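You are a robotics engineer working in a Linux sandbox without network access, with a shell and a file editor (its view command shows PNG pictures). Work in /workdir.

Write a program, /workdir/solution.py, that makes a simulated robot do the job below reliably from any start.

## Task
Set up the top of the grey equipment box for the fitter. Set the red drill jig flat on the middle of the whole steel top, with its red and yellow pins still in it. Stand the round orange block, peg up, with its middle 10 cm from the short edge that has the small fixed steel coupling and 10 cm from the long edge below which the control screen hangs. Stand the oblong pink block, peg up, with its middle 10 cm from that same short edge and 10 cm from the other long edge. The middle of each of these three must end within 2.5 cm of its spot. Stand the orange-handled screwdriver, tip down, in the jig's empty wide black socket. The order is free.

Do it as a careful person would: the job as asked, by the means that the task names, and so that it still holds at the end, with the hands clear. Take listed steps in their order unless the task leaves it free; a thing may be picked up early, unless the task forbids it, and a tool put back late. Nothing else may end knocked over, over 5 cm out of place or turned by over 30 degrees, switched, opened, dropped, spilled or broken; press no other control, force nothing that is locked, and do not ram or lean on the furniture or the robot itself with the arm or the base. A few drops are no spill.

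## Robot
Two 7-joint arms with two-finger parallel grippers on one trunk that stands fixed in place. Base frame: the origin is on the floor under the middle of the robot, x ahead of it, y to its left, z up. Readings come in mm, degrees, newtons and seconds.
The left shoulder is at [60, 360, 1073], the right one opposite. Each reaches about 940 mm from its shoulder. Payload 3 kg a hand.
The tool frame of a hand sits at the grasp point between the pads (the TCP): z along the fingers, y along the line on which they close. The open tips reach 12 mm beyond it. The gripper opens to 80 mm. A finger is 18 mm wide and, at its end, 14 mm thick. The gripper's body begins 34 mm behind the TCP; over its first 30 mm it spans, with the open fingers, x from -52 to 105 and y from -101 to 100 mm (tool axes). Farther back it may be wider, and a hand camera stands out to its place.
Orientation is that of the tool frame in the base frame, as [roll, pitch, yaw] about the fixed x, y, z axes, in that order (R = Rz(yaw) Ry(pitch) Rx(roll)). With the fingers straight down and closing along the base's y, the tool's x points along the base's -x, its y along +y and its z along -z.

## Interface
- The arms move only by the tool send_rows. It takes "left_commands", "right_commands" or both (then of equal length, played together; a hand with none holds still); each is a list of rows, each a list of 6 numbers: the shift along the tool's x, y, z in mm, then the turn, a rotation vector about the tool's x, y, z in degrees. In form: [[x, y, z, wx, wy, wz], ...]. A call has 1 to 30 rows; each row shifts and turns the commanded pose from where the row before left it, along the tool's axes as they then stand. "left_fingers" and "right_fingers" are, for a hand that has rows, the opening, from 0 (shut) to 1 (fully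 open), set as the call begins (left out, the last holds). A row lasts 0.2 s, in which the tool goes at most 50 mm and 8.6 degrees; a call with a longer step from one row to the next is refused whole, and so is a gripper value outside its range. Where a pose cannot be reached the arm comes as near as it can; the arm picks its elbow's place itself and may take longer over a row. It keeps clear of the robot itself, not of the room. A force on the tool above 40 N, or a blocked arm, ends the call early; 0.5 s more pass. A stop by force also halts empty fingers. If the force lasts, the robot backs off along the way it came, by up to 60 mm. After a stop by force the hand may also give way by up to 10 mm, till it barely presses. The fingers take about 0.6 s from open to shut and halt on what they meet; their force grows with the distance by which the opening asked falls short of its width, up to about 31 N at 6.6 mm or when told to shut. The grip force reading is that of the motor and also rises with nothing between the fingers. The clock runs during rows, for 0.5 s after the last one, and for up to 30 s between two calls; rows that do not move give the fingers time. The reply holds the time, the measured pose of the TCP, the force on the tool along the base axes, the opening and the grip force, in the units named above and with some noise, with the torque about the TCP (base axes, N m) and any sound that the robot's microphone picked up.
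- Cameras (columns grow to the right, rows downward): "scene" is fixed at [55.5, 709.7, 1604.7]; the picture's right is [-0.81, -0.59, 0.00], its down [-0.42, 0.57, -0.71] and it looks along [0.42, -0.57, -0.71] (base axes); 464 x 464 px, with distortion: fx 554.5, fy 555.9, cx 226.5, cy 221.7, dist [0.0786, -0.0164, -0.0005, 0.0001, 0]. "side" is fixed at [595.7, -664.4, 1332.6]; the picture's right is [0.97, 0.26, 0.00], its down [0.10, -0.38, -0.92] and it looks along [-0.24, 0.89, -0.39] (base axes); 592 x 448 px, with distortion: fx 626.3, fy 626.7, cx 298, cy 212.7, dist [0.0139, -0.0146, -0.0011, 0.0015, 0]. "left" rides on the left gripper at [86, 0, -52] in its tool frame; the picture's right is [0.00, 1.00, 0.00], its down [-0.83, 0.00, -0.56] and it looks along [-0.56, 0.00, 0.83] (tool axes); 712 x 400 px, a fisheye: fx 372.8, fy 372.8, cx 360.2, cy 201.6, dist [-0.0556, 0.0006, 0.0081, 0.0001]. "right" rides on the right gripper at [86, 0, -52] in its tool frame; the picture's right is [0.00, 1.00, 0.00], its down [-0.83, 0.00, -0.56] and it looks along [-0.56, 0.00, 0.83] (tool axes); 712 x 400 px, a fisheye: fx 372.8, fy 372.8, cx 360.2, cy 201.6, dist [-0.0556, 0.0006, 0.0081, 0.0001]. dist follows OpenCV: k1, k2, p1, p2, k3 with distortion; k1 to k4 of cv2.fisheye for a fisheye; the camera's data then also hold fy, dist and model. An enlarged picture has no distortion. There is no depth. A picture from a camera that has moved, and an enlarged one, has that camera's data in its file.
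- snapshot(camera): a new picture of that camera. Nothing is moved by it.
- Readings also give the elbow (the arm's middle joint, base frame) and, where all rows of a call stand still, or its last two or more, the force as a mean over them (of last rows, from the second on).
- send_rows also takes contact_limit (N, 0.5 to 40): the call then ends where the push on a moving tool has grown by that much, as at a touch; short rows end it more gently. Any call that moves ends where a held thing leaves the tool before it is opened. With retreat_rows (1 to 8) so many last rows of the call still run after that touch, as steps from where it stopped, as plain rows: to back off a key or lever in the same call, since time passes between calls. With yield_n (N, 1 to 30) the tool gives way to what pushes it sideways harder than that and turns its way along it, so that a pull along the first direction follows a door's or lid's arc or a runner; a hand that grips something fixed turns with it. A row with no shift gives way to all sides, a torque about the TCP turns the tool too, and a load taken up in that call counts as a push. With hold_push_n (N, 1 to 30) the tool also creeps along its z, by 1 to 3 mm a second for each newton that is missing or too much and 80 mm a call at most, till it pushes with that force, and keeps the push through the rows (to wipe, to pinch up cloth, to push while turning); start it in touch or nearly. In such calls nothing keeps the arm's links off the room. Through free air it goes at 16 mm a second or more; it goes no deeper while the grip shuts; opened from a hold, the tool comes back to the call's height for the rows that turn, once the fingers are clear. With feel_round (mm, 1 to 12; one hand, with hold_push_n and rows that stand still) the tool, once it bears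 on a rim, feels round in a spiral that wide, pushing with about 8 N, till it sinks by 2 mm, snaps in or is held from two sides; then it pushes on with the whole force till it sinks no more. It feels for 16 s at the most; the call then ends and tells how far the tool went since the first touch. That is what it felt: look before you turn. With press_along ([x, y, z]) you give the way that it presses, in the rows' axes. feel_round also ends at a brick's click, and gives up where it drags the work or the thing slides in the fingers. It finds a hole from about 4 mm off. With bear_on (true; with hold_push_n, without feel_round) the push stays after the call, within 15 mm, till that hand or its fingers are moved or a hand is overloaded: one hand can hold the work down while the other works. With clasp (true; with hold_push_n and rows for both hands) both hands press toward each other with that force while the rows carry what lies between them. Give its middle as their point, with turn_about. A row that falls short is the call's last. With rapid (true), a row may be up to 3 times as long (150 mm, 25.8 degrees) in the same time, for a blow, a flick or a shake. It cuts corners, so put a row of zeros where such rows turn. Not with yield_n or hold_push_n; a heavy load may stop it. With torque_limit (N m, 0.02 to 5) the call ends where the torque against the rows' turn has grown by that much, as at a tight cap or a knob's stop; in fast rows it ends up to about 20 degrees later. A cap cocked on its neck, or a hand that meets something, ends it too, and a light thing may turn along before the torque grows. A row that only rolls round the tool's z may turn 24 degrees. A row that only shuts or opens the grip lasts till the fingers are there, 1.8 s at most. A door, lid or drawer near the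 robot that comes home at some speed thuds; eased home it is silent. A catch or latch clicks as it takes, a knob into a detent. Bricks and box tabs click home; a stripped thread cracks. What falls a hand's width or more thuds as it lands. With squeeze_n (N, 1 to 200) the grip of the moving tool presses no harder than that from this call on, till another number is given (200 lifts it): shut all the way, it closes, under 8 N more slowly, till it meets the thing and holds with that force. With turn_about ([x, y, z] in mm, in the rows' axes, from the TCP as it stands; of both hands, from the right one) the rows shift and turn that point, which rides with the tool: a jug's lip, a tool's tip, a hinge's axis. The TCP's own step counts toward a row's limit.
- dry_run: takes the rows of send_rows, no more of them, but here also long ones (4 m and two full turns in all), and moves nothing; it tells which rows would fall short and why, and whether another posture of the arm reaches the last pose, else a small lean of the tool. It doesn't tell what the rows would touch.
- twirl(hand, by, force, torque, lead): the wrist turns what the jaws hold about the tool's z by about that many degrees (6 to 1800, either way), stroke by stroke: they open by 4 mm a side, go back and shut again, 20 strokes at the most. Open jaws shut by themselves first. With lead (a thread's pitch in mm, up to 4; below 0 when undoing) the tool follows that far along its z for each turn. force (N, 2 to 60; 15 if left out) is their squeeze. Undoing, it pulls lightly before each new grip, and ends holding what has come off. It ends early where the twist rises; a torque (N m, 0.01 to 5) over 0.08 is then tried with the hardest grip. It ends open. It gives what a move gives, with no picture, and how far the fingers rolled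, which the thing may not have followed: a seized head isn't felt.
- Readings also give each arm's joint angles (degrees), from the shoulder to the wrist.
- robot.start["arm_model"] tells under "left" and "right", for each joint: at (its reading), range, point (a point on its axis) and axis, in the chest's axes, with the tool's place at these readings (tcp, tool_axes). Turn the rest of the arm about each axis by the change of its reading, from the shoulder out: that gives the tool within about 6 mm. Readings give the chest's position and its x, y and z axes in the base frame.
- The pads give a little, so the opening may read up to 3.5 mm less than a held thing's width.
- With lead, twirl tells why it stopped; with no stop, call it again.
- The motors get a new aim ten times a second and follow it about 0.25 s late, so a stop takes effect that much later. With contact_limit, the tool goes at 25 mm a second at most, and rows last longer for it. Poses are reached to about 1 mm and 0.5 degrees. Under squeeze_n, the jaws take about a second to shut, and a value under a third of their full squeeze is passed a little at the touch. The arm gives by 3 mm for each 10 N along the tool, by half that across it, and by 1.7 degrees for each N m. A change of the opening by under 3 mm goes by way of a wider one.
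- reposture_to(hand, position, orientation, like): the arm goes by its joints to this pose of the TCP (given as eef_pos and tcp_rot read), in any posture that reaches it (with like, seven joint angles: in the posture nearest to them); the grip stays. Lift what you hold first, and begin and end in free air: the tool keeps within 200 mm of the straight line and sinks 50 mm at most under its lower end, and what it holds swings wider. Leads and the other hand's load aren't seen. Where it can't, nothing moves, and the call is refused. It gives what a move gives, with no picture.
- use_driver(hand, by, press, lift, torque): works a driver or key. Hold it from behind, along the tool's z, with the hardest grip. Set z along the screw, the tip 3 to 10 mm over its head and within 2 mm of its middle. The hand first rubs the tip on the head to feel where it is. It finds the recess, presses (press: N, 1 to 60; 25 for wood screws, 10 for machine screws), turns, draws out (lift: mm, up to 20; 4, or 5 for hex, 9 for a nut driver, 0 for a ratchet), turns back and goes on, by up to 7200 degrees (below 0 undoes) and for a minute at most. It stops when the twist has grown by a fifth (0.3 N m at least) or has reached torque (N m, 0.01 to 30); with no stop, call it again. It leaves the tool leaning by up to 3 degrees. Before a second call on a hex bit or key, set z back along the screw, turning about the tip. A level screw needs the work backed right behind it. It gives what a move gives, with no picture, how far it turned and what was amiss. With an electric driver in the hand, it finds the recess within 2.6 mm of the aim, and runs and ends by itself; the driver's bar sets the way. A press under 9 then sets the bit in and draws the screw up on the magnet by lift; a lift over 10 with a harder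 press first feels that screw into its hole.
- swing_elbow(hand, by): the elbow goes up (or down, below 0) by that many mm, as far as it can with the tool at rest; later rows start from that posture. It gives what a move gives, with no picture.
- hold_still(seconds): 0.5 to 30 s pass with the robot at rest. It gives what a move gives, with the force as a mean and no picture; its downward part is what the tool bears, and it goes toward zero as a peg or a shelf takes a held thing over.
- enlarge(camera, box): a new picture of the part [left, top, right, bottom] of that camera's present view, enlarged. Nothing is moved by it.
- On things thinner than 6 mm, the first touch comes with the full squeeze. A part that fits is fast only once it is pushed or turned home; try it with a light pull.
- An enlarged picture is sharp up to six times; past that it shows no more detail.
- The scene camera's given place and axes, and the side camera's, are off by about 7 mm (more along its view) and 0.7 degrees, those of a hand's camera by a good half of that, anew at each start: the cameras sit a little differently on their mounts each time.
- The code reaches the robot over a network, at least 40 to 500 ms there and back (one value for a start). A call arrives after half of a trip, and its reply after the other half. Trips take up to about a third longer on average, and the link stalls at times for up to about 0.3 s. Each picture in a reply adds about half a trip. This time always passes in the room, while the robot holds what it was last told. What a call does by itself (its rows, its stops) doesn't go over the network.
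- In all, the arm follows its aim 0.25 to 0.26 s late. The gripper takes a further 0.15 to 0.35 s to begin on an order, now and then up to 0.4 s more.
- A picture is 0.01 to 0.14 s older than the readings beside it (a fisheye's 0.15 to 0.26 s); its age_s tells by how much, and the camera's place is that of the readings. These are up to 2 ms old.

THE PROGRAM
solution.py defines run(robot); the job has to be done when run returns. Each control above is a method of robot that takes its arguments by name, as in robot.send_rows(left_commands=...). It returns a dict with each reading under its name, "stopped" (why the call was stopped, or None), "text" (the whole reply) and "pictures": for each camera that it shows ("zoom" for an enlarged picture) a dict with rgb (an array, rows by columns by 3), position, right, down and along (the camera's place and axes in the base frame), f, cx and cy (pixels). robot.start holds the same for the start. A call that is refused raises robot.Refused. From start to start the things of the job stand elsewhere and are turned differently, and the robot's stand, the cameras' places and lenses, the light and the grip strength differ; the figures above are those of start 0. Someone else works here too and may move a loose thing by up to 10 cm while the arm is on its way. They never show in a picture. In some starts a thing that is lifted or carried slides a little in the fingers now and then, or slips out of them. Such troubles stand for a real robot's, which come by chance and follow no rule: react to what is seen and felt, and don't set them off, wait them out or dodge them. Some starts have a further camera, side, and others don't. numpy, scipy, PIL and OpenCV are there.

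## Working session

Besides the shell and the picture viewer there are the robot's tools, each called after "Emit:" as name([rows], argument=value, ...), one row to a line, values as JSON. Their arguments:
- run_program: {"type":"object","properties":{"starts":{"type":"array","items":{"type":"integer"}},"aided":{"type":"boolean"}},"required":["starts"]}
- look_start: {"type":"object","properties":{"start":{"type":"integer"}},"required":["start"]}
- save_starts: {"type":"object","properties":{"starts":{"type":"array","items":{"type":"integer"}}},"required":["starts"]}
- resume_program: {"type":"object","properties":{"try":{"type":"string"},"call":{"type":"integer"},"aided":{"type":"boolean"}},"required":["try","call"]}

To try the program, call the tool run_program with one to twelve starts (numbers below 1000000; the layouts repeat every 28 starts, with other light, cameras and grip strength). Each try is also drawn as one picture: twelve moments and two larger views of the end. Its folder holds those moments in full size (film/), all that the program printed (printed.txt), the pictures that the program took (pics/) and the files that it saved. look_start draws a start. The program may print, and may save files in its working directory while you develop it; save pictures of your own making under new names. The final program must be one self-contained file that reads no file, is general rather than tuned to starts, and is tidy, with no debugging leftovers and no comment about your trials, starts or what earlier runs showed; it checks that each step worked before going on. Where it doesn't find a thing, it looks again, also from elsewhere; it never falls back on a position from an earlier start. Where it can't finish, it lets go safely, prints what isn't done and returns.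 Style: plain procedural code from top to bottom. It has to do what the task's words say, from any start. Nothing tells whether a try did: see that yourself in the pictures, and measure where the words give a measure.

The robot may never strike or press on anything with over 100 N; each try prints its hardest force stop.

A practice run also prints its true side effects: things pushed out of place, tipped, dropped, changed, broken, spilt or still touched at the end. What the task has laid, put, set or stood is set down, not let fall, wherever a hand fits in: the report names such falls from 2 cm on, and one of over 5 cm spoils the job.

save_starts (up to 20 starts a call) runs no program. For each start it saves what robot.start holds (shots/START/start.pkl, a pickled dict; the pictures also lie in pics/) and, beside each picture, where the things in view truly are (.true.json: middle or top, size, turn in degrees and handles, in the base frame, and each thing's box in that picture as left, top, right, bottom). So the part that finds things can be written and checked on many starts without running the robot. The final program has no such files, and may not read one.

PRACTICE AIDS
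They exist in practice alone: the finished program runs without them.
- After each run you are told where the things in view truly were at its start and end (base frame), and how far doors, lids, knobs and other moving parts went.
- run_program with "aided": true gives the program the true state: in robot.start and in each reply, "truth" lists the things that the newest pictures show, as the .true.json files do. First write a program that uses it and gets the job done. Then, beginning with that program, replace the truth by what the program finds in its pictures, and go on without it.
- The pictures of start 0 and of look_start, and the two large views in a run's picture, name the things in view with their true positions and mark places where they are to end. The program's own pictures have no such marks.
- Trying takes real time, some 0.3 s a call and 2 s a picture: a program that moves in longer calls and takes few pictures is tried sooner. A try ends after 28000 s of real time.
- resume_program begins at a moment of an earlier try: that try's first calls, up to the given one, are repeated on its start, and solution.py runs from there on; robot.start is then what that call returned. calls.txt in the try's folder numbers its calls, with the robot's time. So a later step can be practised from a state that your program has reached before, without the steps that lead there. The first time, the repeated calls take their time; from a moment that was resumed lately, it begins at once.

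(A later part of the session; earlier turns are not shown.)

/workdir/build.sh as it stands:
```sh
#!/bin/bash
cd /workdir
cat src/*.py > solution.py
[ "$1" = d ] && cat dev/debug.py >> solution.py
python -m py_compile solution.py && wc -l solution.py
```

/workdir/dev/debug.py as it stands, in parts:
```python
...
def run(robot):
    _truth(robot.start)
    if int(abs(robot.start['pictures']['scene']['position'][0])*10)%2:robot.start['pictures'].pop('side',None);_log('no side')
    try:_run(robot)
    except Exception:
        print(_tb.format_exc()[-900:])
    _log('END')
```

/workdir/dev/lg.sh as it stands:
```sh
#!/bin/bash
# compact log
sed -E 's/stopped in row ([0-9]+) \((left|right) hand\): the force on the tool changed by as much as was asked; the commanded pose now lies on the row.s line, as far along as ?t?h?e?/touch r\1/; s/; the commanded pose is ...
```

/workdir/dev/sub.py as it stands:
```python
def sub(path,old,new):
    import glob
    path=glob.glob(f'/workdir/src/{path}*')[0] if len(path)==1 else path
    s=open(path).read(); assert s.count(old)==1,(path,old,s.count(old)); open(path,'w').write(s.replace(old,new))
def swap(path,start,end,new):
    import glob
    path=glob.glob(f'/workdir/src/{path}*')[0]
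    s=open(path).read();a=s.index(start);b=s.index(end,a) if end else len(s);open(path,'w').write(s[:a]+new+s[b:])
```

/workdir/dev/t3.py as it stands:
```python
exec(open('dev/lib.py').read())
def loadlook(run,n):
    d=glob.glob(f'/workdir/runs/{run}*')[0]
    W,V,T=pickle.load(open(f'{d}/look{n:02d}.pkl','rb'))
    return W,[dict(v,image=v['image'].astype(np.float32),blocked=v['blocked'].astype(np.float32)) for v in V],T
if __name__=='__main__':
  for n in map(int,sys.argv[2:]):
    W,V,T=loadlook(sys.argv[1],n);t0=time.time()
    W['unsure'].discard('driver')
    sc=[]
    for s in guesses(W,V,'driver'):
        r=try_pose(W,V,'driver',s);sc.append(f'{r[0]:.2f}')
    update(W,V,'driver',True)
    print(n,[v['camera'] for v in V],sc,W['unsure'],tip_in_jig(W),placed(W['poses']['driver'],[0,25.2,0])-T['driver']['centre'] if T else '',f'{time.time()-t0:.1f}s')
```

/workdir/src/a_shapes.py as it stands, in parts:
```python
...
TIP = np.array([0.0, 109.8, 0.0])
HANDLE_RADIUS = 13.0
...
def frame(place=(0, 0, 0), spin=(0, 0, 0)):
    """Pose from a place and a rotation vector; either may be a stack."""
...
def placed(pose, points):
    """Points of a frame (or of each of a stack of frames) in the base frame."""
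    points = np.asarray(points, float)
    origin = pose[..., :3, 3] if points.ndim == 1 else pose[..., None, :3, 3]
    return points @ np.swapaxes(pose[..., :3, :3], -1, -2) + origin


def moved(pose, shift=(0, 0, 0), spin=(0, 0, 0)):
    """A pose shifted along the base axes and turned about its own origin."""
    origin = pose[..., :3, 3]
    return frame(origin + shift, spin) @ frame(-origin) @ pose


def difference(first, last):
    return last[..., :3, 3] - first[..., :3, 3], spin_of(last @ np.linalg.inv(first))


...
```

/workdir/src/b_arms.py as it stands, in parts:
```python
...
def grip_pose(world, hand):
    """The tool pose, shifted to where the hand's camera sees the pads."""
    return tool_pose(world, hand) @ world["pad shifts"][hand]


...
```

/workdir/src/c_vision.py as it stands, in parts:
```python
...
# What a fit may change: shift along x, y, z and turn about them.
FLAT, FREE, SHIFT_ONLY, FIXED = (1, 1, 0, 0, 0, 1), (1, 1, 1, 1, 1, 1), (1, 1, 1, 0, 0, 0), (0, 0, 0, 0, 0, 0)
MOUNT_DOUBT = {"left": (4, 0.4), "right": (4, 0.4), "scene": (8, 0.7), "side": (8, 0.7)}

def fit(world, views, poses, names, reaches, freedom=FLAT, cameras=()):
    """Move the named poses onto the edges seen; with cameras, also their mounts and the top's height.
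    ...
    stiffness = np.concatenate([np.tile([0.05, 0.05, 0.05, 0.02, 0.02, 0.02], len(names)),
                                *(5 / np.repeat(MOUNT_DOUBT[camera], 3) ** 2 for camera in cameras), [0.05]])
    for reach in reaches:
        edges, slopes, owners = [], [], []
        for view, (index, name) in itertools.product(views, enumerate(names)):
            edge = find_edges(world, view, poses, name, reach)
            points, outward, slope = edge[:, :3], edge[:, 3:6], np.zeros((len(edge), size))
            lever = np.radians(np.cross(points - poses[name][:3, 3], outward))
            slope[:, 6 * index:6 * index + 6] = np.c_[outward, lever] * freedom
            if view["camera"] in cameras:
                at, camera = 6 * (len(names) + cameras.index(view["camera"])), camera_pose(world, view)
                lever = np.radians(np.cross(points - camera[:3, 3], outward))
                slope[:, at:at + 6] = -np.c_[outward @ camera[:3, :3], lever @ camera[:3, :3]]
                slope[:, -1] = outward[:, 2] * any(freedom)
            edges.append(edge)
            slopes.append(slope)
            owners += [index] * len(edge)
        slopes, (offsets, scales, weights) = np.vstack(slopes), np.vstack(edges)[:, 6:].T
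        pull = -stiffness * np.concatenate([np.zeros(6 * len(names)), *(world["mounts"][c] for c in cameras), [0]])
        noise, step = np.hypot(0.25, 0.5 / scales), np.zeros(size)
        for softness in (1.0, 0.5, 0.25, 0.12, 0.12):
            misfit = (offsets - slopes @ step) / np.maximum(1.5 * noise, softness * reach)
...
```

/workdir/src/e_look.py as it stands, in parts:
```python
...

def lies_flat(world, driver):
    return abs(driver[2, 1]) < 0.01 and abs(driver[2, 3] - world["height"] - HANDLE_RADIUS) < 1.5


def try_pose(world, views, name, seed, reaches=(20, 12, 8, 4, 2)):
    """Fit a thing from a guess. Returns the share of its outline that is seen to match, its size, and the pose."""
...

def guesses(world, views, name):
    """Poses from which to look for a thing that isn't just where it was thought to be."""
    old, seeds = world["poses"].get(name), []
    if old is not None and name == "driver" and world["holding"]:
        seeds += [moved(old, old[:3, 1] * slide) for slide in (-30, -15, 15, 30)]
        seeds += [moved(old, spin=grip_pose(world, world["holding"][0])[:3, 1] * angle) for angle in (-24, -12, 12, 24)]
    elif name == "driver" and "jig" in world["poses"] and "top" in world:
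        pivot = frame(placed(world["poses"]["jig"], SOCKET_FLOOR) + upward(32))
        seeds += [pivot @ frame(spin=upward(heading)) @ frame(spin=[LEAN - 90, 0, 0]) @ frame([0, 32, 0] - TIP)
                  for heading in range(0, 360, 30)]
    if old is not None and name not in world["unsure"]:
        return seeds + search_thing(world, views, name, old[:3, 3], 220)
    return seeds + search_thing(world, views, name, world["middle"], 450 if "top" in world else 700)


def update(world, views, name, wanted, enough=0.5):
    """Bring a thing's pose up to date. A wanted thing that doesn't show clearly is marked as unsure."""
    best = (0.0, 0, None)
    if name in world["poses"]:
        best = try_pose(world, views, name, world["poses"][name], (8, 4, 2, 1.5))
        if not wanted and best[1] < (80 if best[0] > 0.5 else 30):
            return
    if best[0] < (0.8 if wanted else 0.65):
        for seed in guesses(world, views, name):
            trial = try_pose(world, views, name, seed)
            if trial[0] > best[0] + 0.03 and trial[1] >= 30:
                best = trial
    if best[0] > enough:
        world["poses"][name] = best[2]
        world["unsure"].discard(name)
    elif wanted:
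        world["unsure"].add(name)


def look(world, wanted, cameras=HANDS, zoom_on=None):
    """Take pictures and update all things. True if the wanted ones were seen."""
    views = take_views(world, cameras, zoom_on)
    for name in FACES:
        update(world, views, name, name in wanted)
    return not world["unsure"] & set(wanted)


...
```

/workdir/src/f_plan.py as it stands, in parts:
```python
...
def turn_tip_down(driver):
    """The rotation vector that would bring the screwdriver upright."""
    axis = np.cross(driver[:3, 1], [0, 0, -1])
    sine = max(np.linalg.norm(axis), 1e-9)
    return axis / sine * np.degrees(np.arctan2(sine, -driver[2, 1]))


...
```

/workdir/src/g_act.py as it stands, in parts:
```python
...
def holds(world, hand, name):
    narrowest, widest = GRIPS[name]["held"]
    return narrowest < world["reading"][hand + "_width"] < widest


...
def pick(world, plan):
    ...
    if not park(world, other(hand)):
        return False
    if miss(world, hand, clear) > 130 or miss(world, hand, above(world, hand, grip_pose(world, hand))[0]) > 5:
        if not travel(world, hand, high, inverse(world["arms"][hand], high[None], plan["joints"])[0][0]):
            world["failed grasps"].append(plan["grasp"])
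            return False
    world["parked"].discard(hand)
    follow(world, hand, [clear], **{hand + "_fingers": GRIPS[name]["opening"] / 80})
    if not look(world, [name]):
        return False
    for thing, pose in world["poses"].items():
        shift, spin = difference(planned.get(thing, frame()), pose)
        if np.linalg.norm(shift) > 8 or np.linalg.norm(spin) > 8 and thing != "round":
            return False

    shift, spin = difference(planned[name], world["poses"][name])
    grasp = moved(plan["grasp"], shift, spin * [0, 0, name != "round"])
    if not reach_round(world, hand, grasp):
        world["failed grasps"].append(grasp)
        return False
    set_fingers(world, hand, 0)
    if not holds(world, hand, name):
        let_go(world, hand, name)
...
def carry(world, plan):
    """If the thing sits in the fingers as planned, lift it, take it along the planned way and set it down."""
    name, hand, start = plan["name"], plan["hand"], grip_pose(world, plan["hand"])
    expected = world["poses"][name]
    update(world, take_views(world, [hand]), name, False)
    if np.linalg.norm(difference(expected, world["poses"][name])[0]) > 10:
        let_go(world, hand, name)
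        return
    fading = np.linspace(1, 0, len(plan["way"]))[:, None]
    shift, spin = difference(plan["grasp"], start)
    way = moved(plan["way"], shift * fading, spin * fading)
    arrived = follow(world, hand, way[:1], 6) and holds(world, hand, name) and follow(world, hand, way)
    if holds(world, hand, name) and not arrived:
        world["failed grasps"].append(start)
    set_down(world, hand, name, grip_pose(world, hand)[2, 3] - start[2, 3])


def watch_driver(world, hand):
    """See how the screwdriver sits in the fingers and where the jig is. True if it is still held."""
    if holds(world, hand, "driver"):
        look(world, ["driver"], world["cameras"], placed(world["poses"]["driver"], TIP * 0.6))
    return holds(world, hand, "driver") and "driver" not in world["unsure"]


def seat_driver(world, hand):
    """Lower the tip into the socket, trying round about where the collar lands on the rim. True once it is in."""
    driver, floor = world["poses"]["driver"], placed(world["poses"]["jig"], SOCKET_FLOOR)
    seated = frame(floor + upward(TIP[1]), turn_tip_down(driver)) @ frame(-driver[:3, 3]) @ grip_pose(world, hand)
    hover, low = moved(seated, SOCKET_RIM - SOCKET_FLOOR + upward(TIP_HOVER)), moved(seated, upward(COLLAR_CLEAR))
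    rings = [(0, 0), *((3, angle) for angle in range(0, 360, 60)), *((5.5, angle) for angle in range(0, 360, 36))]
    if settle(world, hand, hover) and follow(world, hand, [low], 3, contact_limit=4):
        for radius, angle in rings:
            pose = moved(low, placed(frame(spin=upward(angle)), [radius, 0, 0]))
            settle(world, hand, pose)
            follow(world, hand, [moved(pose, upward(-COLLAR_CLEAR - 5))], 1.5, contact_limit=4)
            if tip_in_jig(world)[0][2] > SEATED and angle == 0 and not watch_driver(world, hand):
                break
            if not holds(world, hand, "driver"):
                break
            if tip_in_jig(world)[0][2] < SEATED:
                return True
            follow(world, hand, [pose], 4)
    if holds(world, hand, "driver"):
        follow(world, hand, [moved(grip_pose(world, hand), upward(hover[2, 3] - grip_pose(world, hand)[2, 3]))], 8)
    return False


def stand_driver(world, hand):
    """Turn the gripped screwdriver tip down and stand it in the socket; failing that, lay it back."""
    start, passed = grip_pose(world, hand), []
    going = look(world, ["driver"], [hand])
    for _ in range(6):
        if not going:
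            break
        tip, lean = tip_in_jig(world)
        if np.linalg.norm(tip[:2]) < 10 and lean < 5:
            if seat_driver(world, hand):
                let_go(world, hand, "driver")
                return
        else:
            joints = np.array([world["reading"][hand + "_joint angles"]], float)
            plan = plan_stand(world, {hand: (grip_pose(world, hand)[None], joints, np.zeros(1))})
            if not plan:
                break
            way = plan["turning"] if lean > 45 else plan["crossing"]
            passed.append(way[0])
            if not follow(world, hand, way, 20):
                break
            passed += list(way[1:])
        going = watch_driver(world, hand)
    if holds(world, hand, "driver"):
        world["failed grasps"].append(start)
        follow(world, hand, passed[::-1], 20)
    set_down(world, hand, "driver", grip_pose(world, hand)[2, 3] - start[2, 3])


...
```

View /workdir/v/a.png

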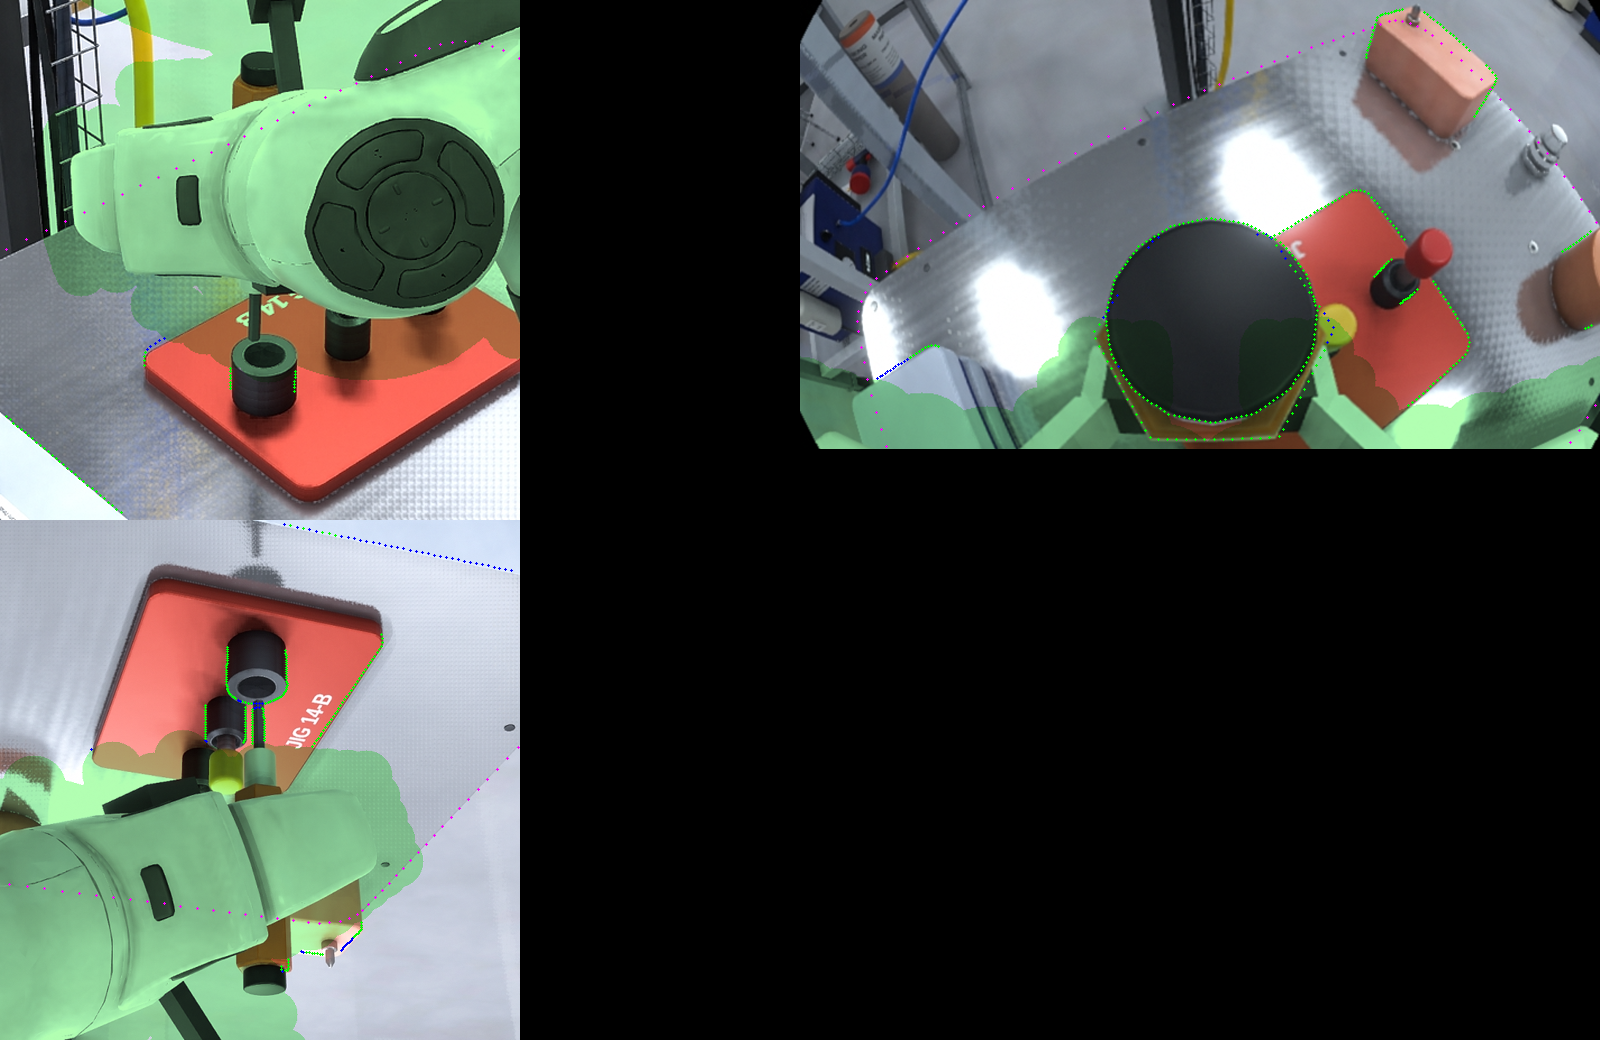

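```bash
cd /workdir; export OMP_NUM_THREADS=1 OPENBLAS_NUM_THREADS=1
cat > dev/t7.py <<'E'
exec(open('dev/t3.py').read().split("if __name__")[0])
out=[];noside='ns' in sys.argv
for d in sorted(glob.glob('runs/01[45]_*')):
    for f in sorted(glob.glob(d+'/look*.pkl')):
        n=int(f[-6:-4]);W,V,T=loadlook(d[5:],n)
        if W.get('holding') and W['holding'][1]==['driver'] and len(V)>1:
            if noside:V=[v for v in V if v['camera']!='side']
            g=grip_pose(W,W['holding'][0]);gi=np.linalg.inv(g)
            r=try_pose(W,V,'driver',W['poses']['driver'],(8,4,2,1.5))
            e=gi[:3,:3]@(placed(r[2],[0,25.2,0])-T['driver']['centre'])
            tl=90-np.linalg.norm(turn_tip_down(r[2]));loc=gi@r[2]
            out.append([placed(gi,T['driver']['centre'])[1],np.degrees(loc[1,1]),loc[1,3],*e,tl-min(T['driver']['tilt'],180-T['driver']['tilt']),r[0]])
            print(d[14:],n,'UP' if g[2,0]>0 else 'DN',np.array(out[-1]).round(1))
o=np.array(out);print('rms',np.sqrt((o**2).mean(0)),'med',np.median(np.abs(o),0))
E
echo "true y in tool, est skew, est y, err xyz(tool), tilt err, score"; python dev/t7.py
```

```text
true y in tool, est skew, est y, err xyz(tool), tilt err, score
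59 18 DN [ 0.9  0.3  2.1 -1.5  1.4 -1.  -0.6  0.8]
59 19 DN [ 0.4  0.3  1.6 -3.3  1.3 -0.  -0.1  0.8]
59 20 DN [ 1.   0.6  1.9 -2.8  1.1  0.4 -0.8  0.8]
62 18 DN [-1.3  1.  -3.  -3.5 -1.3  2.1 -1.1  0.7]
62 19 DN [-0.6  1.7 -4.4 -1.8 -3.   0.9 -2.7  0.7]
62 20 DN [-1.   1.8 -4.1 -1.9 -2.4  1.   2.9  0.7]
62 21 DN [-1.1  1.8 -3.7 -3.2 -1.8  1.1  2.8  0.8]
62 22 DN [-1.   2.4 -3.7 -3.6 -1.6  1.4  1.7  0.8]
63 22 UP [ 0.7  0.7  0.4  0.7 -0.   0.7 -1.5  0.8]
63 23 UP [0.3 0.6 0.3 0.3 0.2 0.4 0.8 0.7]
68 21 UP [-0.2  0.6  0.1 -2.4  0.6  2.1 -0.7  0.7]
68 22 UP [-0.2  0.5 -1.  -0.  -0.6 -0.3 -0.8  0.8]
73 21 DN [-0.5 -0.1  0.1  3.4  0.6  0.2 -0.1  0.8]
73 22 DN [-0.2 -0.1 -0.1  0.1  0.1 -2.  -0.3  0.8]
74 28 DN [-1.  -0.3 -0.9  1.7  0.  -1.4 -0.6  0.9]
74 29 DN [-1.  -0.3 -0.4  2.4  0.5 -2.6  0.8  0.9]
78 18 DN [ 0.5 -0.3 -1.7  1.  -2.3  0.1 -0.5  0.8]
78 19 DN [ 0.7  0.9 -0.6 -0.6 -0.9  0.1 -1.1  0.8]
85 18 DN [ 0.9  0.   0.9 -1.4 -0.   0.4 -0.1  0.9]
85 19 DN [ 0.6  0.4  0.6  0.3  0.2  0.7 -0.4  0.8]
112 23 UP [-1.6 -0.5 -1.4  1.2 -0.   0.6 -2.   0.8]
112 24 UP [-0.6  0.2 -0.8  0.7 -0.1  0.3 -0.4  0.9]
116 21 DN [-0.7  1.  -0.3  1.1  0.8 -0.6 -0.2  0.7]
116 22 DN [-0.6  1.  -0.2  0.7  0.8 -0.6 -0.4  0.7]
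120 23 DN [ 0.2 -0.   0.1 -2.7 -0.   0.9 -0.4  0.9]
120 24 DN [ 0.4 -0.1  0.6 -3.   0.2  1.3 -0.3  0.8]
120 25 DN [-0.3 -0.1  0.4 -3.3  0.6  1.   0.9  0.8]
120 26 DN [ 0.3  3.  -1.6 -1.5 -0.7  0.5 -6.2  0.9]
121 21 DN [-0.8 -0.3 -0.6 -1.9  0.1 -1.5 -0.2  0.7]
121 22 DN [-0.2 -0.3 -0.5 -1.8 -0.4 -2.6 -0.3  0.7]
121 23 DN [-0.  -0.2 -0.4 -1.7 -0.5 -3.1  0.8  0.8]
121 24 DN [-0.6 -0.2 -0.5 -0.9  0.  -3.5  0.9  0.8]
125 21 UP [ 0.1  0.5 -0.1  0.6 -0.  -0.5  2.2  0.9]
125 22 UP [ 0.3  2.8  2.7  1.9  3.6  2.6 -0.9  0.9]
125 23 UP [0.5 2.6 2.9 2.2 3.5 1.9 3.4 0.9]
125 24 UP [0.1 2.6 2.9 1.6 4.  2.  2.7 0.9]
125 25 UP [0.2 2.5 2.5 1.5 3.5 2.2 3.8 0.9]
125 26 UP [-0.3  2.6  2.7  1.6  4.2  2.   2.5  0.9]
125 30 DN [ 0.1  0.4 -2.3 -0.8 -2.2  1.6 -1.3  0.9]
125 31 DN [-0.7 -0.2 -1.4 -1.1 -0.8  1.2  0.1  0.9]
126 21 UP [-0.2 -0.9 -0.9  0.3 -1.1 -0.1 -1.6  0.9]
126 22 UP [ 0.2 -0.6 -0.7  0.6 -1.2 -0.4 -0.3  0.9]
135 24 DN [ 0.9 -0.   1.3 -3.2  0.4  0.8 -0.2  0.8]
135 25 DN [ 0.9 -0.5  1.9 -1.8  0.8  0.9 -1.   0.9]
135 26 DN [ 1.4 -0.8  1.9 -2.   0.1  0.7  0.4  0.9]
135 27 DN [ 1.3 -0.9  2.  -2.   0.3 -0.1  0.4  0.9]
138 21 DN [-0.5 -0.2  0.  -0.6  0.5  1.2  0.7  0.8]
138 22 DN [-0.4 -0.2 -0.1 -1.9  0.3  1.8 -0.4  0.8]
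138 23 DN [-0.1 -0.1 -0.1 -1.1 -0.1  1.1 -0.3  0.8]
138 24 DN [-0.1 -0.  -0.2 -1.1 -0.1  0.6 -0.5  0.8]
rms [0.7  1.18 1.77 1.92 1.53 1.42 1.63 0.82] med [0.54 0.46 0.87 1.61 0.6  0.95 0.74 0.81]
```

```bash
cd /workdir; export OMP_NUM_THREADS=1 OPENBLAS_NUM_THREADS=1
python - <<'E'
exec(open('dev/sub.py').read())
sub('c','''FLAT, FREE, SHIFT_ONLY, FIXED = (1, 1, 0, 0, 0, 1), (1, 1, 1, 1, 1, 1), (1, 1, 1, 0, 0, 0), (0, 0, 0, 0, 0, 0)
''','''FLAT, SHIFT_ONLY = np.diag([1, 1, 0, 0, 0, 1]), np.diag([1, 1, 1, 0, 0, 0])
FREE, FIXED = np.eye(6), np.zeros((6, 6))
''')
sub('c','np.c_[outward, lever] * freedom','np.c_[outward, lever] @ freedom')
sub('c','outward[:, 2] * any(freedom)','outward[:, 2] * freedom.any()')
swap('e','def lies_flat','def guesses','''def freedoms(world, name, seed):
    """The ways in which a thing may differ from a guess, likeliest first, each with the guess made to suit."""
    if name != "driver":
        return [(FLAT, seed)]
    if world["holding"]:
        across = grip_pose(world, world["holding"][0])[:3, 1]
        skew_axis = np.cross(across, seed[:3, 1])
        skew_axis /= np.linalg.norm(skew_axis)
        between_pads = FREE - np.outer(np.r_[0, 0, 0, skew_axis], np.r_[0, 0, 0, skew_axis])
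        return [(between_pads, moved(seed, spin=skew_axis * np.degrees(np.arcsin(across @ seed[:3, 1]))))]
    lying = abs(seed[2, 1]) < 0.01 and abs(seed[2, 3] - world["height"] - HANDLE_RADIUS) < 1.5
    return [(FLAT, seed), (FREE, seed)] if lying else [(FREE, seed)]


def try_pose(world, views, name, seed, reaches=(20, 12, 8, 4, 2)):
    """Fit a thing from a guess. Returns the share of its outline that is seen to match, its size, and the pose."""
    trials = []
    for freedom, pose in freedoms(world, name, seed):
        if not trials or trials[0][0] < 0.65:
            poses = {thing: pose for thing, pose in world["poses"].items() if thing not in world["unsure"]}
            poses[name] = pose
            matched, count = fit(world, views, poses, [name], reaches, freedom)[name]
            trials.append((matched / (count + 10) - 0.1 * len(trials), count, poses[name]))
    return max(trials, key=lambda trial: trial[0])


''')
sub('e','if trial[0] > best[0] + 0.03 and trial[1] >= 30:','if trial[0] > best[0] + 0.03 and trial[1] >= (30 if wanted else 80):')
E
python dev/t7.py ns | awk 'NR%1==0' | cut -c1-70 | paste - - | column -t -s$'\t'; python dev/t7.py | tail -1
```

```text
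rms [0.7  0.11 1.04 2.25 0.78 1.51 0.9  0.81] med [0.54 0.01 0.62 1.51 0.38 1.12 0.46 0.81]bash: column: command not found
```

```bash
cd /workdir; export OMP_NUM_THREADS=1 OPENBLAS_NUM_THREADS=1
python dev/t7.py ns | sed -E 's/ +/ /g; s/\[ ?//; s/\]//' | awk '{print $1,$2,$3,"|",$7,$8,$9,"|",$10,$11}' | paste - - -
```

```text
59 18 DN | -1.9 1.6 -0.9 | -0.1 0.8	59 19 DN | -4.2 1.6 0.8 | -0.6 0.8	59 20 DN | -2.6 0.2 -0.4 | -0.5 0.8
62 18 DN | -4.2 -0.2 2.4 | -0.5 0.8	62 19 DN | -4.2 -1.2 2.6 | -1. 0.8	62 20 DN | -4.7 -0.5 2.9 | -0.3 0.8
62 21 DN | -4.2 -1.2 1.7 | -0.4 0.8	62 22 DN | -5.1 -0.8 2.3 | -0.6 0.8	63 22 UP | 1. -0.7 0.4 | -2. 0.7
63 23 UP | 0. -0.6 0.5 | 0.4 0.7	68 21 UP | -3.1 0.4 2.3 | -0.3 0.7	68 22 UP | 0.1 -1. -0.6 | -1. 0.8
73 21 DN | 0.5 0.6 -0.9 | -0.2 0.8	73 22 DN | -0.1 0. -1.8 | -0.3 0.8	74 28 DN | 1.9 0.2 -1.5 | -1. 0.9
74 29 DN | 2.3 0.5 -2.5 | 0.8 0.9	78 18 DN | -1.1 -2.4 -0.2 | -0.6 0.7	78 19 DN | -2.5 -2. -0.6 | -0.3 0.7
85 18 DN | -2.4 0.9 1.3 | -0.1 0.9	85 19 DN | -2.9 1.2 1.3 | -0.2 0.7	112 23 UP | 1.2 0.6 0.7 | -1.6 0.8
112 24 UP | 0.7 -0.2 0.3 | -0.3 0.9	116 21 DN | 0.4 -0.4 -4.4 | -0.4 0.7	116 22 DN | 1. -0.3 -6.4 | -1.1 0.7
120 23 DN | -3.2 -0.1 1.6 | -0.6 0.9	120 24 DN | -2.9 0.1 1.2 | -0.2 0.8	120 25 DN | -3.3 0.6 0.9 | 0.7 0.8
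120 26 DN | -3.6 0.1 1.4 | 0.5 0.8	121 21 DN | -1.8 0.1 -1.5 | -0.2 0.8	121 22 DN | -1.8 -0.3 -2.5 | -0.5 0.8
121 23 DN | -1.6 -0.4 -3.2 | 0.9 0.8	121 24 DN | -0.9 0.1 -3.5 | 0.8 0.7	125 21 UP | 2.5 -0.6 3.1 | 4.5 0.8
125 22 UP | -0.1 -0.2 -1.1 | 0.6 0.9	125 23 UP | 0.6 0.3 -1.3 | 0.1 0.9	125 24 UP | -0. 0.9 -1.2 | -0.4 0.9
125 25 UP | -0.1 0.5 -0.9 | 0.8 0.9	125 26 UP | -0. 1. -1.2 | 0.1 0.9	125 30 DN | -0.6 -1.7 1.3 | -0.9 0.9
125 31 DN | -1. -0.8 1.2 | 0.4 0.9	126 21 UP | -0.1 0. 0.1 | -0.7 0.9	126 22 UP | 0.4 -0.5 -0.5 | -0.7 0.9
135 24 DN | -3.2 0.4 0.8 | -0.2 0.8	135 25 DN | -2.3 0.4 1.2 | -0.1 0.8	135 26 DN | -2.6 -0.1 0.9 | -0.1 0.8
135 27 DN | -2.6 0.1 0.2 | -0.1 0.9	138 21 DN | -0.5 0.4 1.2 | 0.6 0.8	138 22 DN | -1.7 0.2 1.7 | -0. 0.8
138 23 DN | -1. -0.1 1.1 | -0.2 0.8	138 24 DN | -1.1 -0.1 0.6 | -0.5 0.8	rms 0.7 0.11 | 1.9 0.9 0.81 | med [0.54
```

```bash
cd /workdir; export OMP_NUM_THREADS=1 OPENBLAS_NUM_THREADS=1
cat > dev/t11.py <<'E'
exec(open('dev/t3.py').read().split("if __name__")[0])
out=[];noside='ns' in sys.argv
for d in sorted(glob.glob('runs/01[45]_*')):
    rel=None;jig=None
    for f in sorted(glob.glob(d+'/look*.pkl')):
        n=int(f[-6:-4]);W,V,T=loadlook(d[5:],n)
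        if W.get('holding') and W['holding'][1]==['driver']:
            if noside:V=[v for v in V if v['camera']!='side']
            g=grip_pose(W,W['holding'][0]);gi=np.linalg.inv(g)
            if len(V)==1:rel=gi@W['poses']['driver'];jig=W['poses']['jig'];continue
            old=freedoms(W,'driver',g@rel)[0][1];W['poses']['jig']=jig;W['poses']['driver']=old
            o=''
            for name,pose,c in ('driver',old,[0,25.2,0]),('jig',jig,[0,0,21]):
                m,cn=fit(W,V,dict(W['poses']),[name],(1.5,),FIXED)[name]
                r=try_pose(W,V,name,pose,(8,4,2,1.5))
                e0,e1=(np.linalg.norm((placed(p,c)-T[name]['centre'])[:2]) for p in (pose,r[2]))
                o+=f' | {m/(cn+10):.2f} e{e0:.1f} -> {r[0]:.2f} e{e1:.1f}';out.append((name=='jig',m/(cn+10),e0,r[0],e1))
            if 'v' in sys.argv:print(d[14:],n,'UP' if g[2,0]>0 else 'DN',o)
o=np.array(out)
for j in 0,1:
    a=o[o[:,0]==j]
    for th in -1,.03,.06,.1,.15,.2,1:
        e=np.where(a[:,3]-a[:,1]>th,a[:,4],a[:,2]);print('jig' if j else 'driver',th,'rms %.2f med %.2f max %.1f'%(np.sqrt((e**2).mean()),np.median(e),e.max()))
E
python dev/t11.py ns v | paste - - | cut -c1-190; python dev/t11.py | paste - - - -
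```

```text
59 18 DN  | 0.54 e0.9 -> 0.81 e1.7 | 0.67 e2.1 -> 0.78 e3.8	59 19 DN  | 0.63 e0.4 -> 0.77 e2.8 | 0.67 e2.1 -> 0.78 e3.7
59 20 DN  | 0.63 e1.0 -> 0.81 e0.5 | 0.81 e2.1 -> 0.86 e1.5	62 18 DN  | 0.29 e1.2 -> 0.84 e4.2 | 0.43 e0.6 -> 0.62 e5.6
62 19 DN  | 0.30 e0.4 -> 0.80 e4.5 | 0.38 e0.6 -> 0.77 e5.6	62 20 DN  | 0.28 e0.8 -> 0.81 e5.1 | 0.49 e0.6 -> 0.69 e5.4
62 21 DN  | 0.18 e0.4 -> 0.79 e3.8 | 0.63 e0.6 -> 0.67 e1.7	62 22 DN  | 0.16 e0.7 -> 0.77 e4.5 | 0.65 e0.6 -> 0.68 e2.0
63 22 UP  | 0.58 e0.7 -> 0.71 e1.0 | 0.91 e1.2 -> 0.92 e1.0	63 23 UP  | 0.66 e1.1 -> 0.66 e0.7 | 0.72 e1.2 -> 0.76 e1.3
68 21 UP  | 0.60 e1.0 -> 0.67 e1.1 | 0.68 e0.9 -> 0.79 e2.3	68 22 UP  | 0.65 e1.3 -> 0.79 e1.1 | 0.58 e0.9 -> 0.88 e2.7
73 21 DN  | 0.62 e2.4 -> 0.78 e1.2 | 0.72 e1.6 -> 0.81 e1.9	73 22 DN  | 0.37 e2.0 -> 0.78 e1.7 | 0.67 e1.6 -> 0.76 e1.5
74 28 DN  | 0.48 e2.6 -> 0.87 e2.1 | 0.87 e2.5 -> 0.89 e4.4	74 29 DN  | 0.48 e2.9 -> 0.86 e3.2 | 0.80 e2.5 -> 0.82 e4.7
78 18 DN  | 0.64 e0.6 -> 0.69 e2.4 | 0.88 e0.9 -> 0.77 e2.8	78 19 DN  | 0.73 e0.8 -> 0.74 e1.0 | 0.81 e0.9 -> 0.90 e1.4
85 18 DN  | 0.65 e1.6 -> 0.83 e2.0 | 0.81 e1.6 -> 0.74 e2.8	85 19 DN  | 0.65 e1.4 -> 0.69 e2.7 | 0.84 e1.6 -> 0.91 e0.6
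112 23 UP  | 0.88 e2.2 -> 0.84 e1.3 | 0.79 e1.0 -> 0.97 e1.4	112 24 UP  | 0.91 e1.7 -> 0.86 e0.7 | 0.74 e1.0 -> 0.93 e1.1
116 21 DN  | 0.68 e1.0 -> 0.66 e4.3 | 0.62 e2.2 -> 0.50 e3.8	116 22 DN  | 0.40 e0.9 -> 0.65 e6.4 | 0.64 e2.2 -> 0.55 e8.8
120 23 DN  | 0.93 e0.9 -> 0.86 e2.9 | 0.88 e0.5 -> 0.88 e3.2	120 24 DN  | 0.82 e0.8 -> 0.81 e2.4 | 0.78 e0.5 -> 0.90 e4.4
120 25 DN  | 0.81 e0.1 -> 0.79 e2.4 | 0.81 e0.5 -> 0.80 e0.9	120 26 DN  | 0.75 e1.1 -> 0.80 e2.9 | 0.83 e0.5 -> 0.85 e2.1
121 21 DN  | 0.82 e0.8 -> 0.76 e0.8 | 0.53 e1.5 -> 0.81 e6.2	121 22 DN  | 0.79 e0.8 -> 0.79 e1.7 | 0.64 e1.5 -> 0.83 e1.7
121 23 DN  | 0.77 e0.5 -> 0.75 e2.5 | 0.66 e1.5 -> 0.74 e1.2	121 24 DN  | 0.76 e1.0 -> 0.75 e2.9 | 0.65 e1.5 -> 0.69 e1.2
125 21 UP  | 0.46 e1.2 -> 0.87 e0.7 | 0.63 e1.0 -> 0.78 e1.2	125 22 UP  | 0.52 e1.2 -> 0.86 e1.5 | 0.82 e1.0 -> 0.93 e1.5
125 23 UP  | 0.48 e1.5 -> 0.88 e1.6 | 0.93 e1.0 -> 0.92 e2.1	125 24 UP  | 0.51 e1.1 -> 0.88 e1.8 | 0.87 e1.0 -> 0.92 e1.9
125 25 UP  | 0.57 e1.1 -> 0.87 e1.6 | 0.89 e1.0 -> 0.93 e1.8	125 26 UP  | 0.58 e0.7 -> 0.88 e1.8 | 0.88 e1.0 -> 0.93 e2.0
125 30 DN  | 0.46 e0.6 -> 0.92 e2.2 | 0.82 e0.6 -> 0.82 e2.5	125 31 DN  | 0.75 e0.3 -> 0.91 e1.8 | 0.94 e0.6 -> 0.94 e1.5
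126 21 UP  | 0.82 e0.5 -> 0.91 e0.0 | 0.91 e1.0 -> 0.96 e0.5	126 22 UP  | 0.79 e0.9 -> 0.93 e0.6 | 0.74 e1.0 -> 0.94 e1.4
135 24 DN  | 0.35 e1.1 -> 0.82 e1.9 | 0.88 e1.7 -> 0.92 e0.6	135 25 DN  | 0.39 e0.6 -> 0.85 e2.0 | 0.79 e1.7 -> 0.91 e2.5
135 26 DN  | 0.35 e1.1 -> 0.85 e1.8 | 0.85 e1.7 -> 0.86 e0.8	135 27 DN  | 0.31 e1.4 -> 0.85 e1.1 | 0.84 e2.3 -> 0.87 e1.3
138 21 DN  | 0.78 e2.7 -> 0.82 e1.3 | 0.79 e0.2 -> 0.82 e2.2	138 22 DN  | 0.47 e2.7 -> 0.79 e2.2 | 0.86 e0.2 -> 0.92 e2.4
138 23 DN  | 0.43 e2.4 -> 0.77 e1.3 | 0.72 e0.2 -> 0.73 e2.2	138 24 DN  | 0.42 e1.9 -> 0.76 e1.0 | 0.72 e0.2 -> 0.73 e2.4
driver -1 rms 2.46 med 1.78 max 6.4	driver 0.03 rms 2.27 med 1.60 max 6.4
driver 0.06 rms 2.21 med 1.53 max 6.4	driver 0.1 rms 2.21 med 1.53 max 6.4
driver 0.15 rms 2.18 med 1.47 max 6.4	driver 0.2 rms 2.18 med 1.47 max 6.4
driver 1 rms 1.36 med 1.02 max 2.9	jig -1 rms 2.98 med 1.99 max 8.8
jig 0.03 rms 2.38 med 1.51 max 6.2	jig 0.06 rms 2.33 med 1.42 max 6.2
jig 0.1 rms 2.33 med 1.46 max 6.2	jig 0.15 rms 2.12 med 1.29 max 6.2
jig 0.2 rms 1.80 med 1.02 max 6.2	jig 1 rms 1.32 med 0.98 max 2.5
driver -1 rms 2.16 med 1.75 max 5.2	driver 0.03 rms 1.99 med 1.35 max 5.2	driver 0.06 rms 1.98 med 1.35 max 5.2	driver 0.1 rms 1.98 med 1.35 max 5.2
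driver 0.15 rms 1.98 med 1.35 max 5.2	driver 0.2 rms 1.98 med 1.39 max 5.2	driver 1 rms 1.36 med 1.02 max 2.9	jig -1 rms 2.27 med 1.74 max 6.2
jig 0.03 rms 1.91 med 1.32 max 6.2	jig 0.06 rms 1.90 med 1.40 max 6.2	jig 0.1 rms 1.88 med 1.40 max 6.2	jig 0.15 rms 1.68 med 1.20 max 6.2
jig 0.2 rms 1.65 med 1.02 max 6.2	jig 1 rms 1.32 med 0.98 max 2.5		
```

```bash
cd /workdir; for d in runs/01[245]_*; do dev/lg.sh ${d#runs/} 400 | grep -E "look [0-9]+ \['jig'\]" | tail -1 | sed -E 's/.*(jig:[^ ]*).*\| (jig \[[^]]*\]).*/\1 \2/'; done | paste - - - -
```

```text
jig:0.97/367 jig [-1. 1.1]	jig:0.97/300 jig [1.3 -0.5]	jig:0.97/368 jig [0.6 0.2]	jig:0.96/298 jig [1.2 -0.1]
jig:0.97/371 jig [0.7 -0.4]	jig:0.53/344>0.97/342 jig [0.4 0.2]	jig:0.97/372 jig [1.2 -1.5]	jig:0.97/350 jig [-0.2 0.3]
jig:0.97/372 jig [0.7 -1.6]	jig:0.97/360 jig [0.6 -1.1]	jig:0.97/361 jig [1.5 -0.2]	jig:0.97/356 jig [0.5 1.2]
jig:0.97/349 jig [-1.1 -0.1]	jig:0.96/346 jig [0. -1.8]	jig:0.97/362 jig [0.4 -0.5]	jig:0.97/347 jig [2.1 0.9]
jig:0.97/350 jig [-0.1 -0.7]	jig:0.97/362 jig [1.3 0.1]	jig:0.95/357 jig [-0.8 0. ]	jig:0.96/368 jig [-0. 3.]
jig:0.96/281 jig [-0.1 -2. ]	jig:0.97/344 jig [-0.4 0.3]		
```

```bash
cd /workdir; export OMP_NUM_THREADS=1 OPENBLAS_NUM_THREADS=1
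python - <<'E'
exec(open('dev/sub.py').read())
swap('e','def update(','def look(','''def update(world, views, name, wanted, enough=0.5):
    """Bring a thing's pose up to date. A wanted thing that doesn't show clearly is marked as unsure.

    A thing that is only seen in passing keeps its pose unless the pictures clearly show that it has moved.
    """
    best = (0.0, 0, None)
    if name in world["poses"]:
        best = try_pose(world, views, name, world["poses"][name], (8, 4, 2, 1.5))
        if not wanted and best[1] < (80 if best[0] > 0.5 else 30):
            return
    if best[0] < (0.8 if wanted else 0.65):
        for seed in guesses(world, views, name):
            trial = try_pose(world, views, name, seed)
            if trial[0] > best[0] + 0.03 and trial[1] >= (30 if wanted else 80):
                best = trial
    if best[0] > enough:
        if wanted or name in world["unsure"] or differs(name, world["poses"][name], best[2]):
            world["poses"][name] = best[2]
        world["unsure"].discard(name)
    elif wanted:
        world["unsure"].add(name)


''')
sub('e','def update(','''def differs(name, first, last):
    """Whether two poses of a thing are farther apart than a fit to poor views may err."""
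    shift, spin = difference(first, last)
    return np.linalg.norm(shift) > 8 or np.linalg.norm(spin) > 8 and name != "round"


def update(''')
sub('g','''    if not look(world, [name]):
        return False
    for thing, pose in world["poses"].items():
        shift, spin = difference(planned.get(thing, frame()), pose)
        if np.linalg.norm(shift) > 8 or np.linalg.norm(spin) > 8 and thing != "round":
            return False
''','''    if not look(world, [name]):
        return False
    if any(differs(thing, planned.get(thing, frame()), pose) for thing, pose in world["poses"].items()):
        return False
''')
sub('g','''    if np.linalg.norm(difference(expected, world["poses"][name])[0]) > 10:
''','''    if differs(name, expected, world["poses"][name]):
''')
swap('g','def watch_driver','def seat_driver','''def watch_driver(world, hand, doubt):
    """See how the screwdriver sits in the fingers. True if it is still held.

    A sideways slip of its tip by less than doubt is put down to the pictures.
    """
    gripped = world["poses"]["driver"]
    if not holds(world, hand, "driver"):
        return False
    if not look(world, ["driver"], world["cameras"], placed(gripped, TIP * 0.6)):
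        return False
    slip = placed(world["poses"]["driver"], TIP) - placed(gripped, TIP)
    slide = gripped[:3, 1] * (gripped[:3, 1] @ slip)
    if np.linalg.norm(slip - slide) < doubt:
        world["poses"]["driver"] = moved(gripped, slide)
    return holds(world, hand, "driver")


''')
sub('g','not watch_driver(world, hand):\n                break\n            if not holds','not watch_driver(world, hand, 0):\n                break\n            if not holds')
sub('g','''    going = look(world, ["driver"], [hand])
    for _ in range(6):
        if not going:
            break
''','''    for doubt in (6, 6, 6, 0, 0, 0):
        if not watch_driver(world, hand, doubt):
            break
''')
sub('g','''        going = watch_driver(world, hand)
''','')
E
dev/lg.sh 015_start112 300 | sed -n '25,36p' | sed -E 's/ \| .*(driver \[[^]]*\]( tilt[0-9]+)?).*(packs.*)/ | \1 \3/' | cut -c1-195; grep -n "world\[\"unsure\"\]" src/e_look.py
```

```text
[198s/255] gripcheck 17 oblong [0. 0. 0.] [-0. -0. 0.] ['0.83/55'] oblong [0.2 -0.5]
[210s/274] stop right touch r2 [353.5 401.6 924.4] [-0.5, -0.3, 1.9] [-0.03, -0.1, 0.02] 69.8
[212s/276] fingers right 80.0 -> 79.9 0.1 [-0.2, -0.9, -0.4]
[217s/285] look 18 ['oblong'] True jig:0.74/33 oblong:0.95/189 round:0.78/35 driver:0.76/48 packs:0.66/19 | driver [0. -1. -1.3] packs [-1.7 0.5]
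[217s/288] plan_stand 17
[217s/288] PLAN driver left h-90 t27 at[629.1 182.7 882.6] c17 az90 lev27 camUP
[232s/302] look 19 ['driver'] True jig:0.91/230 oblong:0.44/24 round:0.29/4 driver:0.92/202 packs:0.88/115 | driver [0.1 -1.1 -1.3] packs [-1.8 -0.3]
[245s/312] reach True [-0.9 0.4 -1.3] [0.1 -0. -0. ]
[247s/314] fingers left 0 -> 0.0 26.2 [0.5, 0.4, -1.0]
[248s/315] fingers left 44.0 -> 44.1 0.1 [-0.3, -0.2, -0.7]
[252s/317] pick gave up
[252s/319] plan_stand 17
39:            poses = {thing: pose for thing, pose in world["poses"].items() if thing not in world["unsure"]}
56:    if old is not None and name not in world["unsure"]:
83:        if wanted or name in world["unsure"] or differs(name, world["poses"][name], best[2]):
85:        world["unsure"].discard(name)
87:        world["unsure"].add(name)
95:    return not world["unsure"] & set(wanted)
116:    if not set(JOB) - world["unsure"]:
131:        names = [name for name in JOB if name not in world["unsure"]]
161:        update(world, views, thing, thing == name or thing in world["unsure"])
```

```bash
cd /workdir; sed -i "s/if int(abs(robot.start\['pictures'\]\['scene'\]\['position'\]\[0\])\*10)%2:/if int(robot.start['pictures']['scene']['rgb'].sum())%2:/" dev/debug.py; grep -c "rgb'\].sum" dev/debug.py; ./build.sh d; cat > dev/chk.py <<'E'
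# end-state check from calls/summary is not available in files; use the last truth of the debug log
import pickle,glob,sys,numpy as np
for d in sorted(glob.glob(f'runs/{sys.argv[1]}*')):
    print(d,open(d+'/printed.txt').read().strip()[-120:])
E
ls runs/015_start112 | grep -v look
```

```text
1
1467 solution.py
calls.txt
film
film.png
log.txt
pics
printed.txt
solution.py
```

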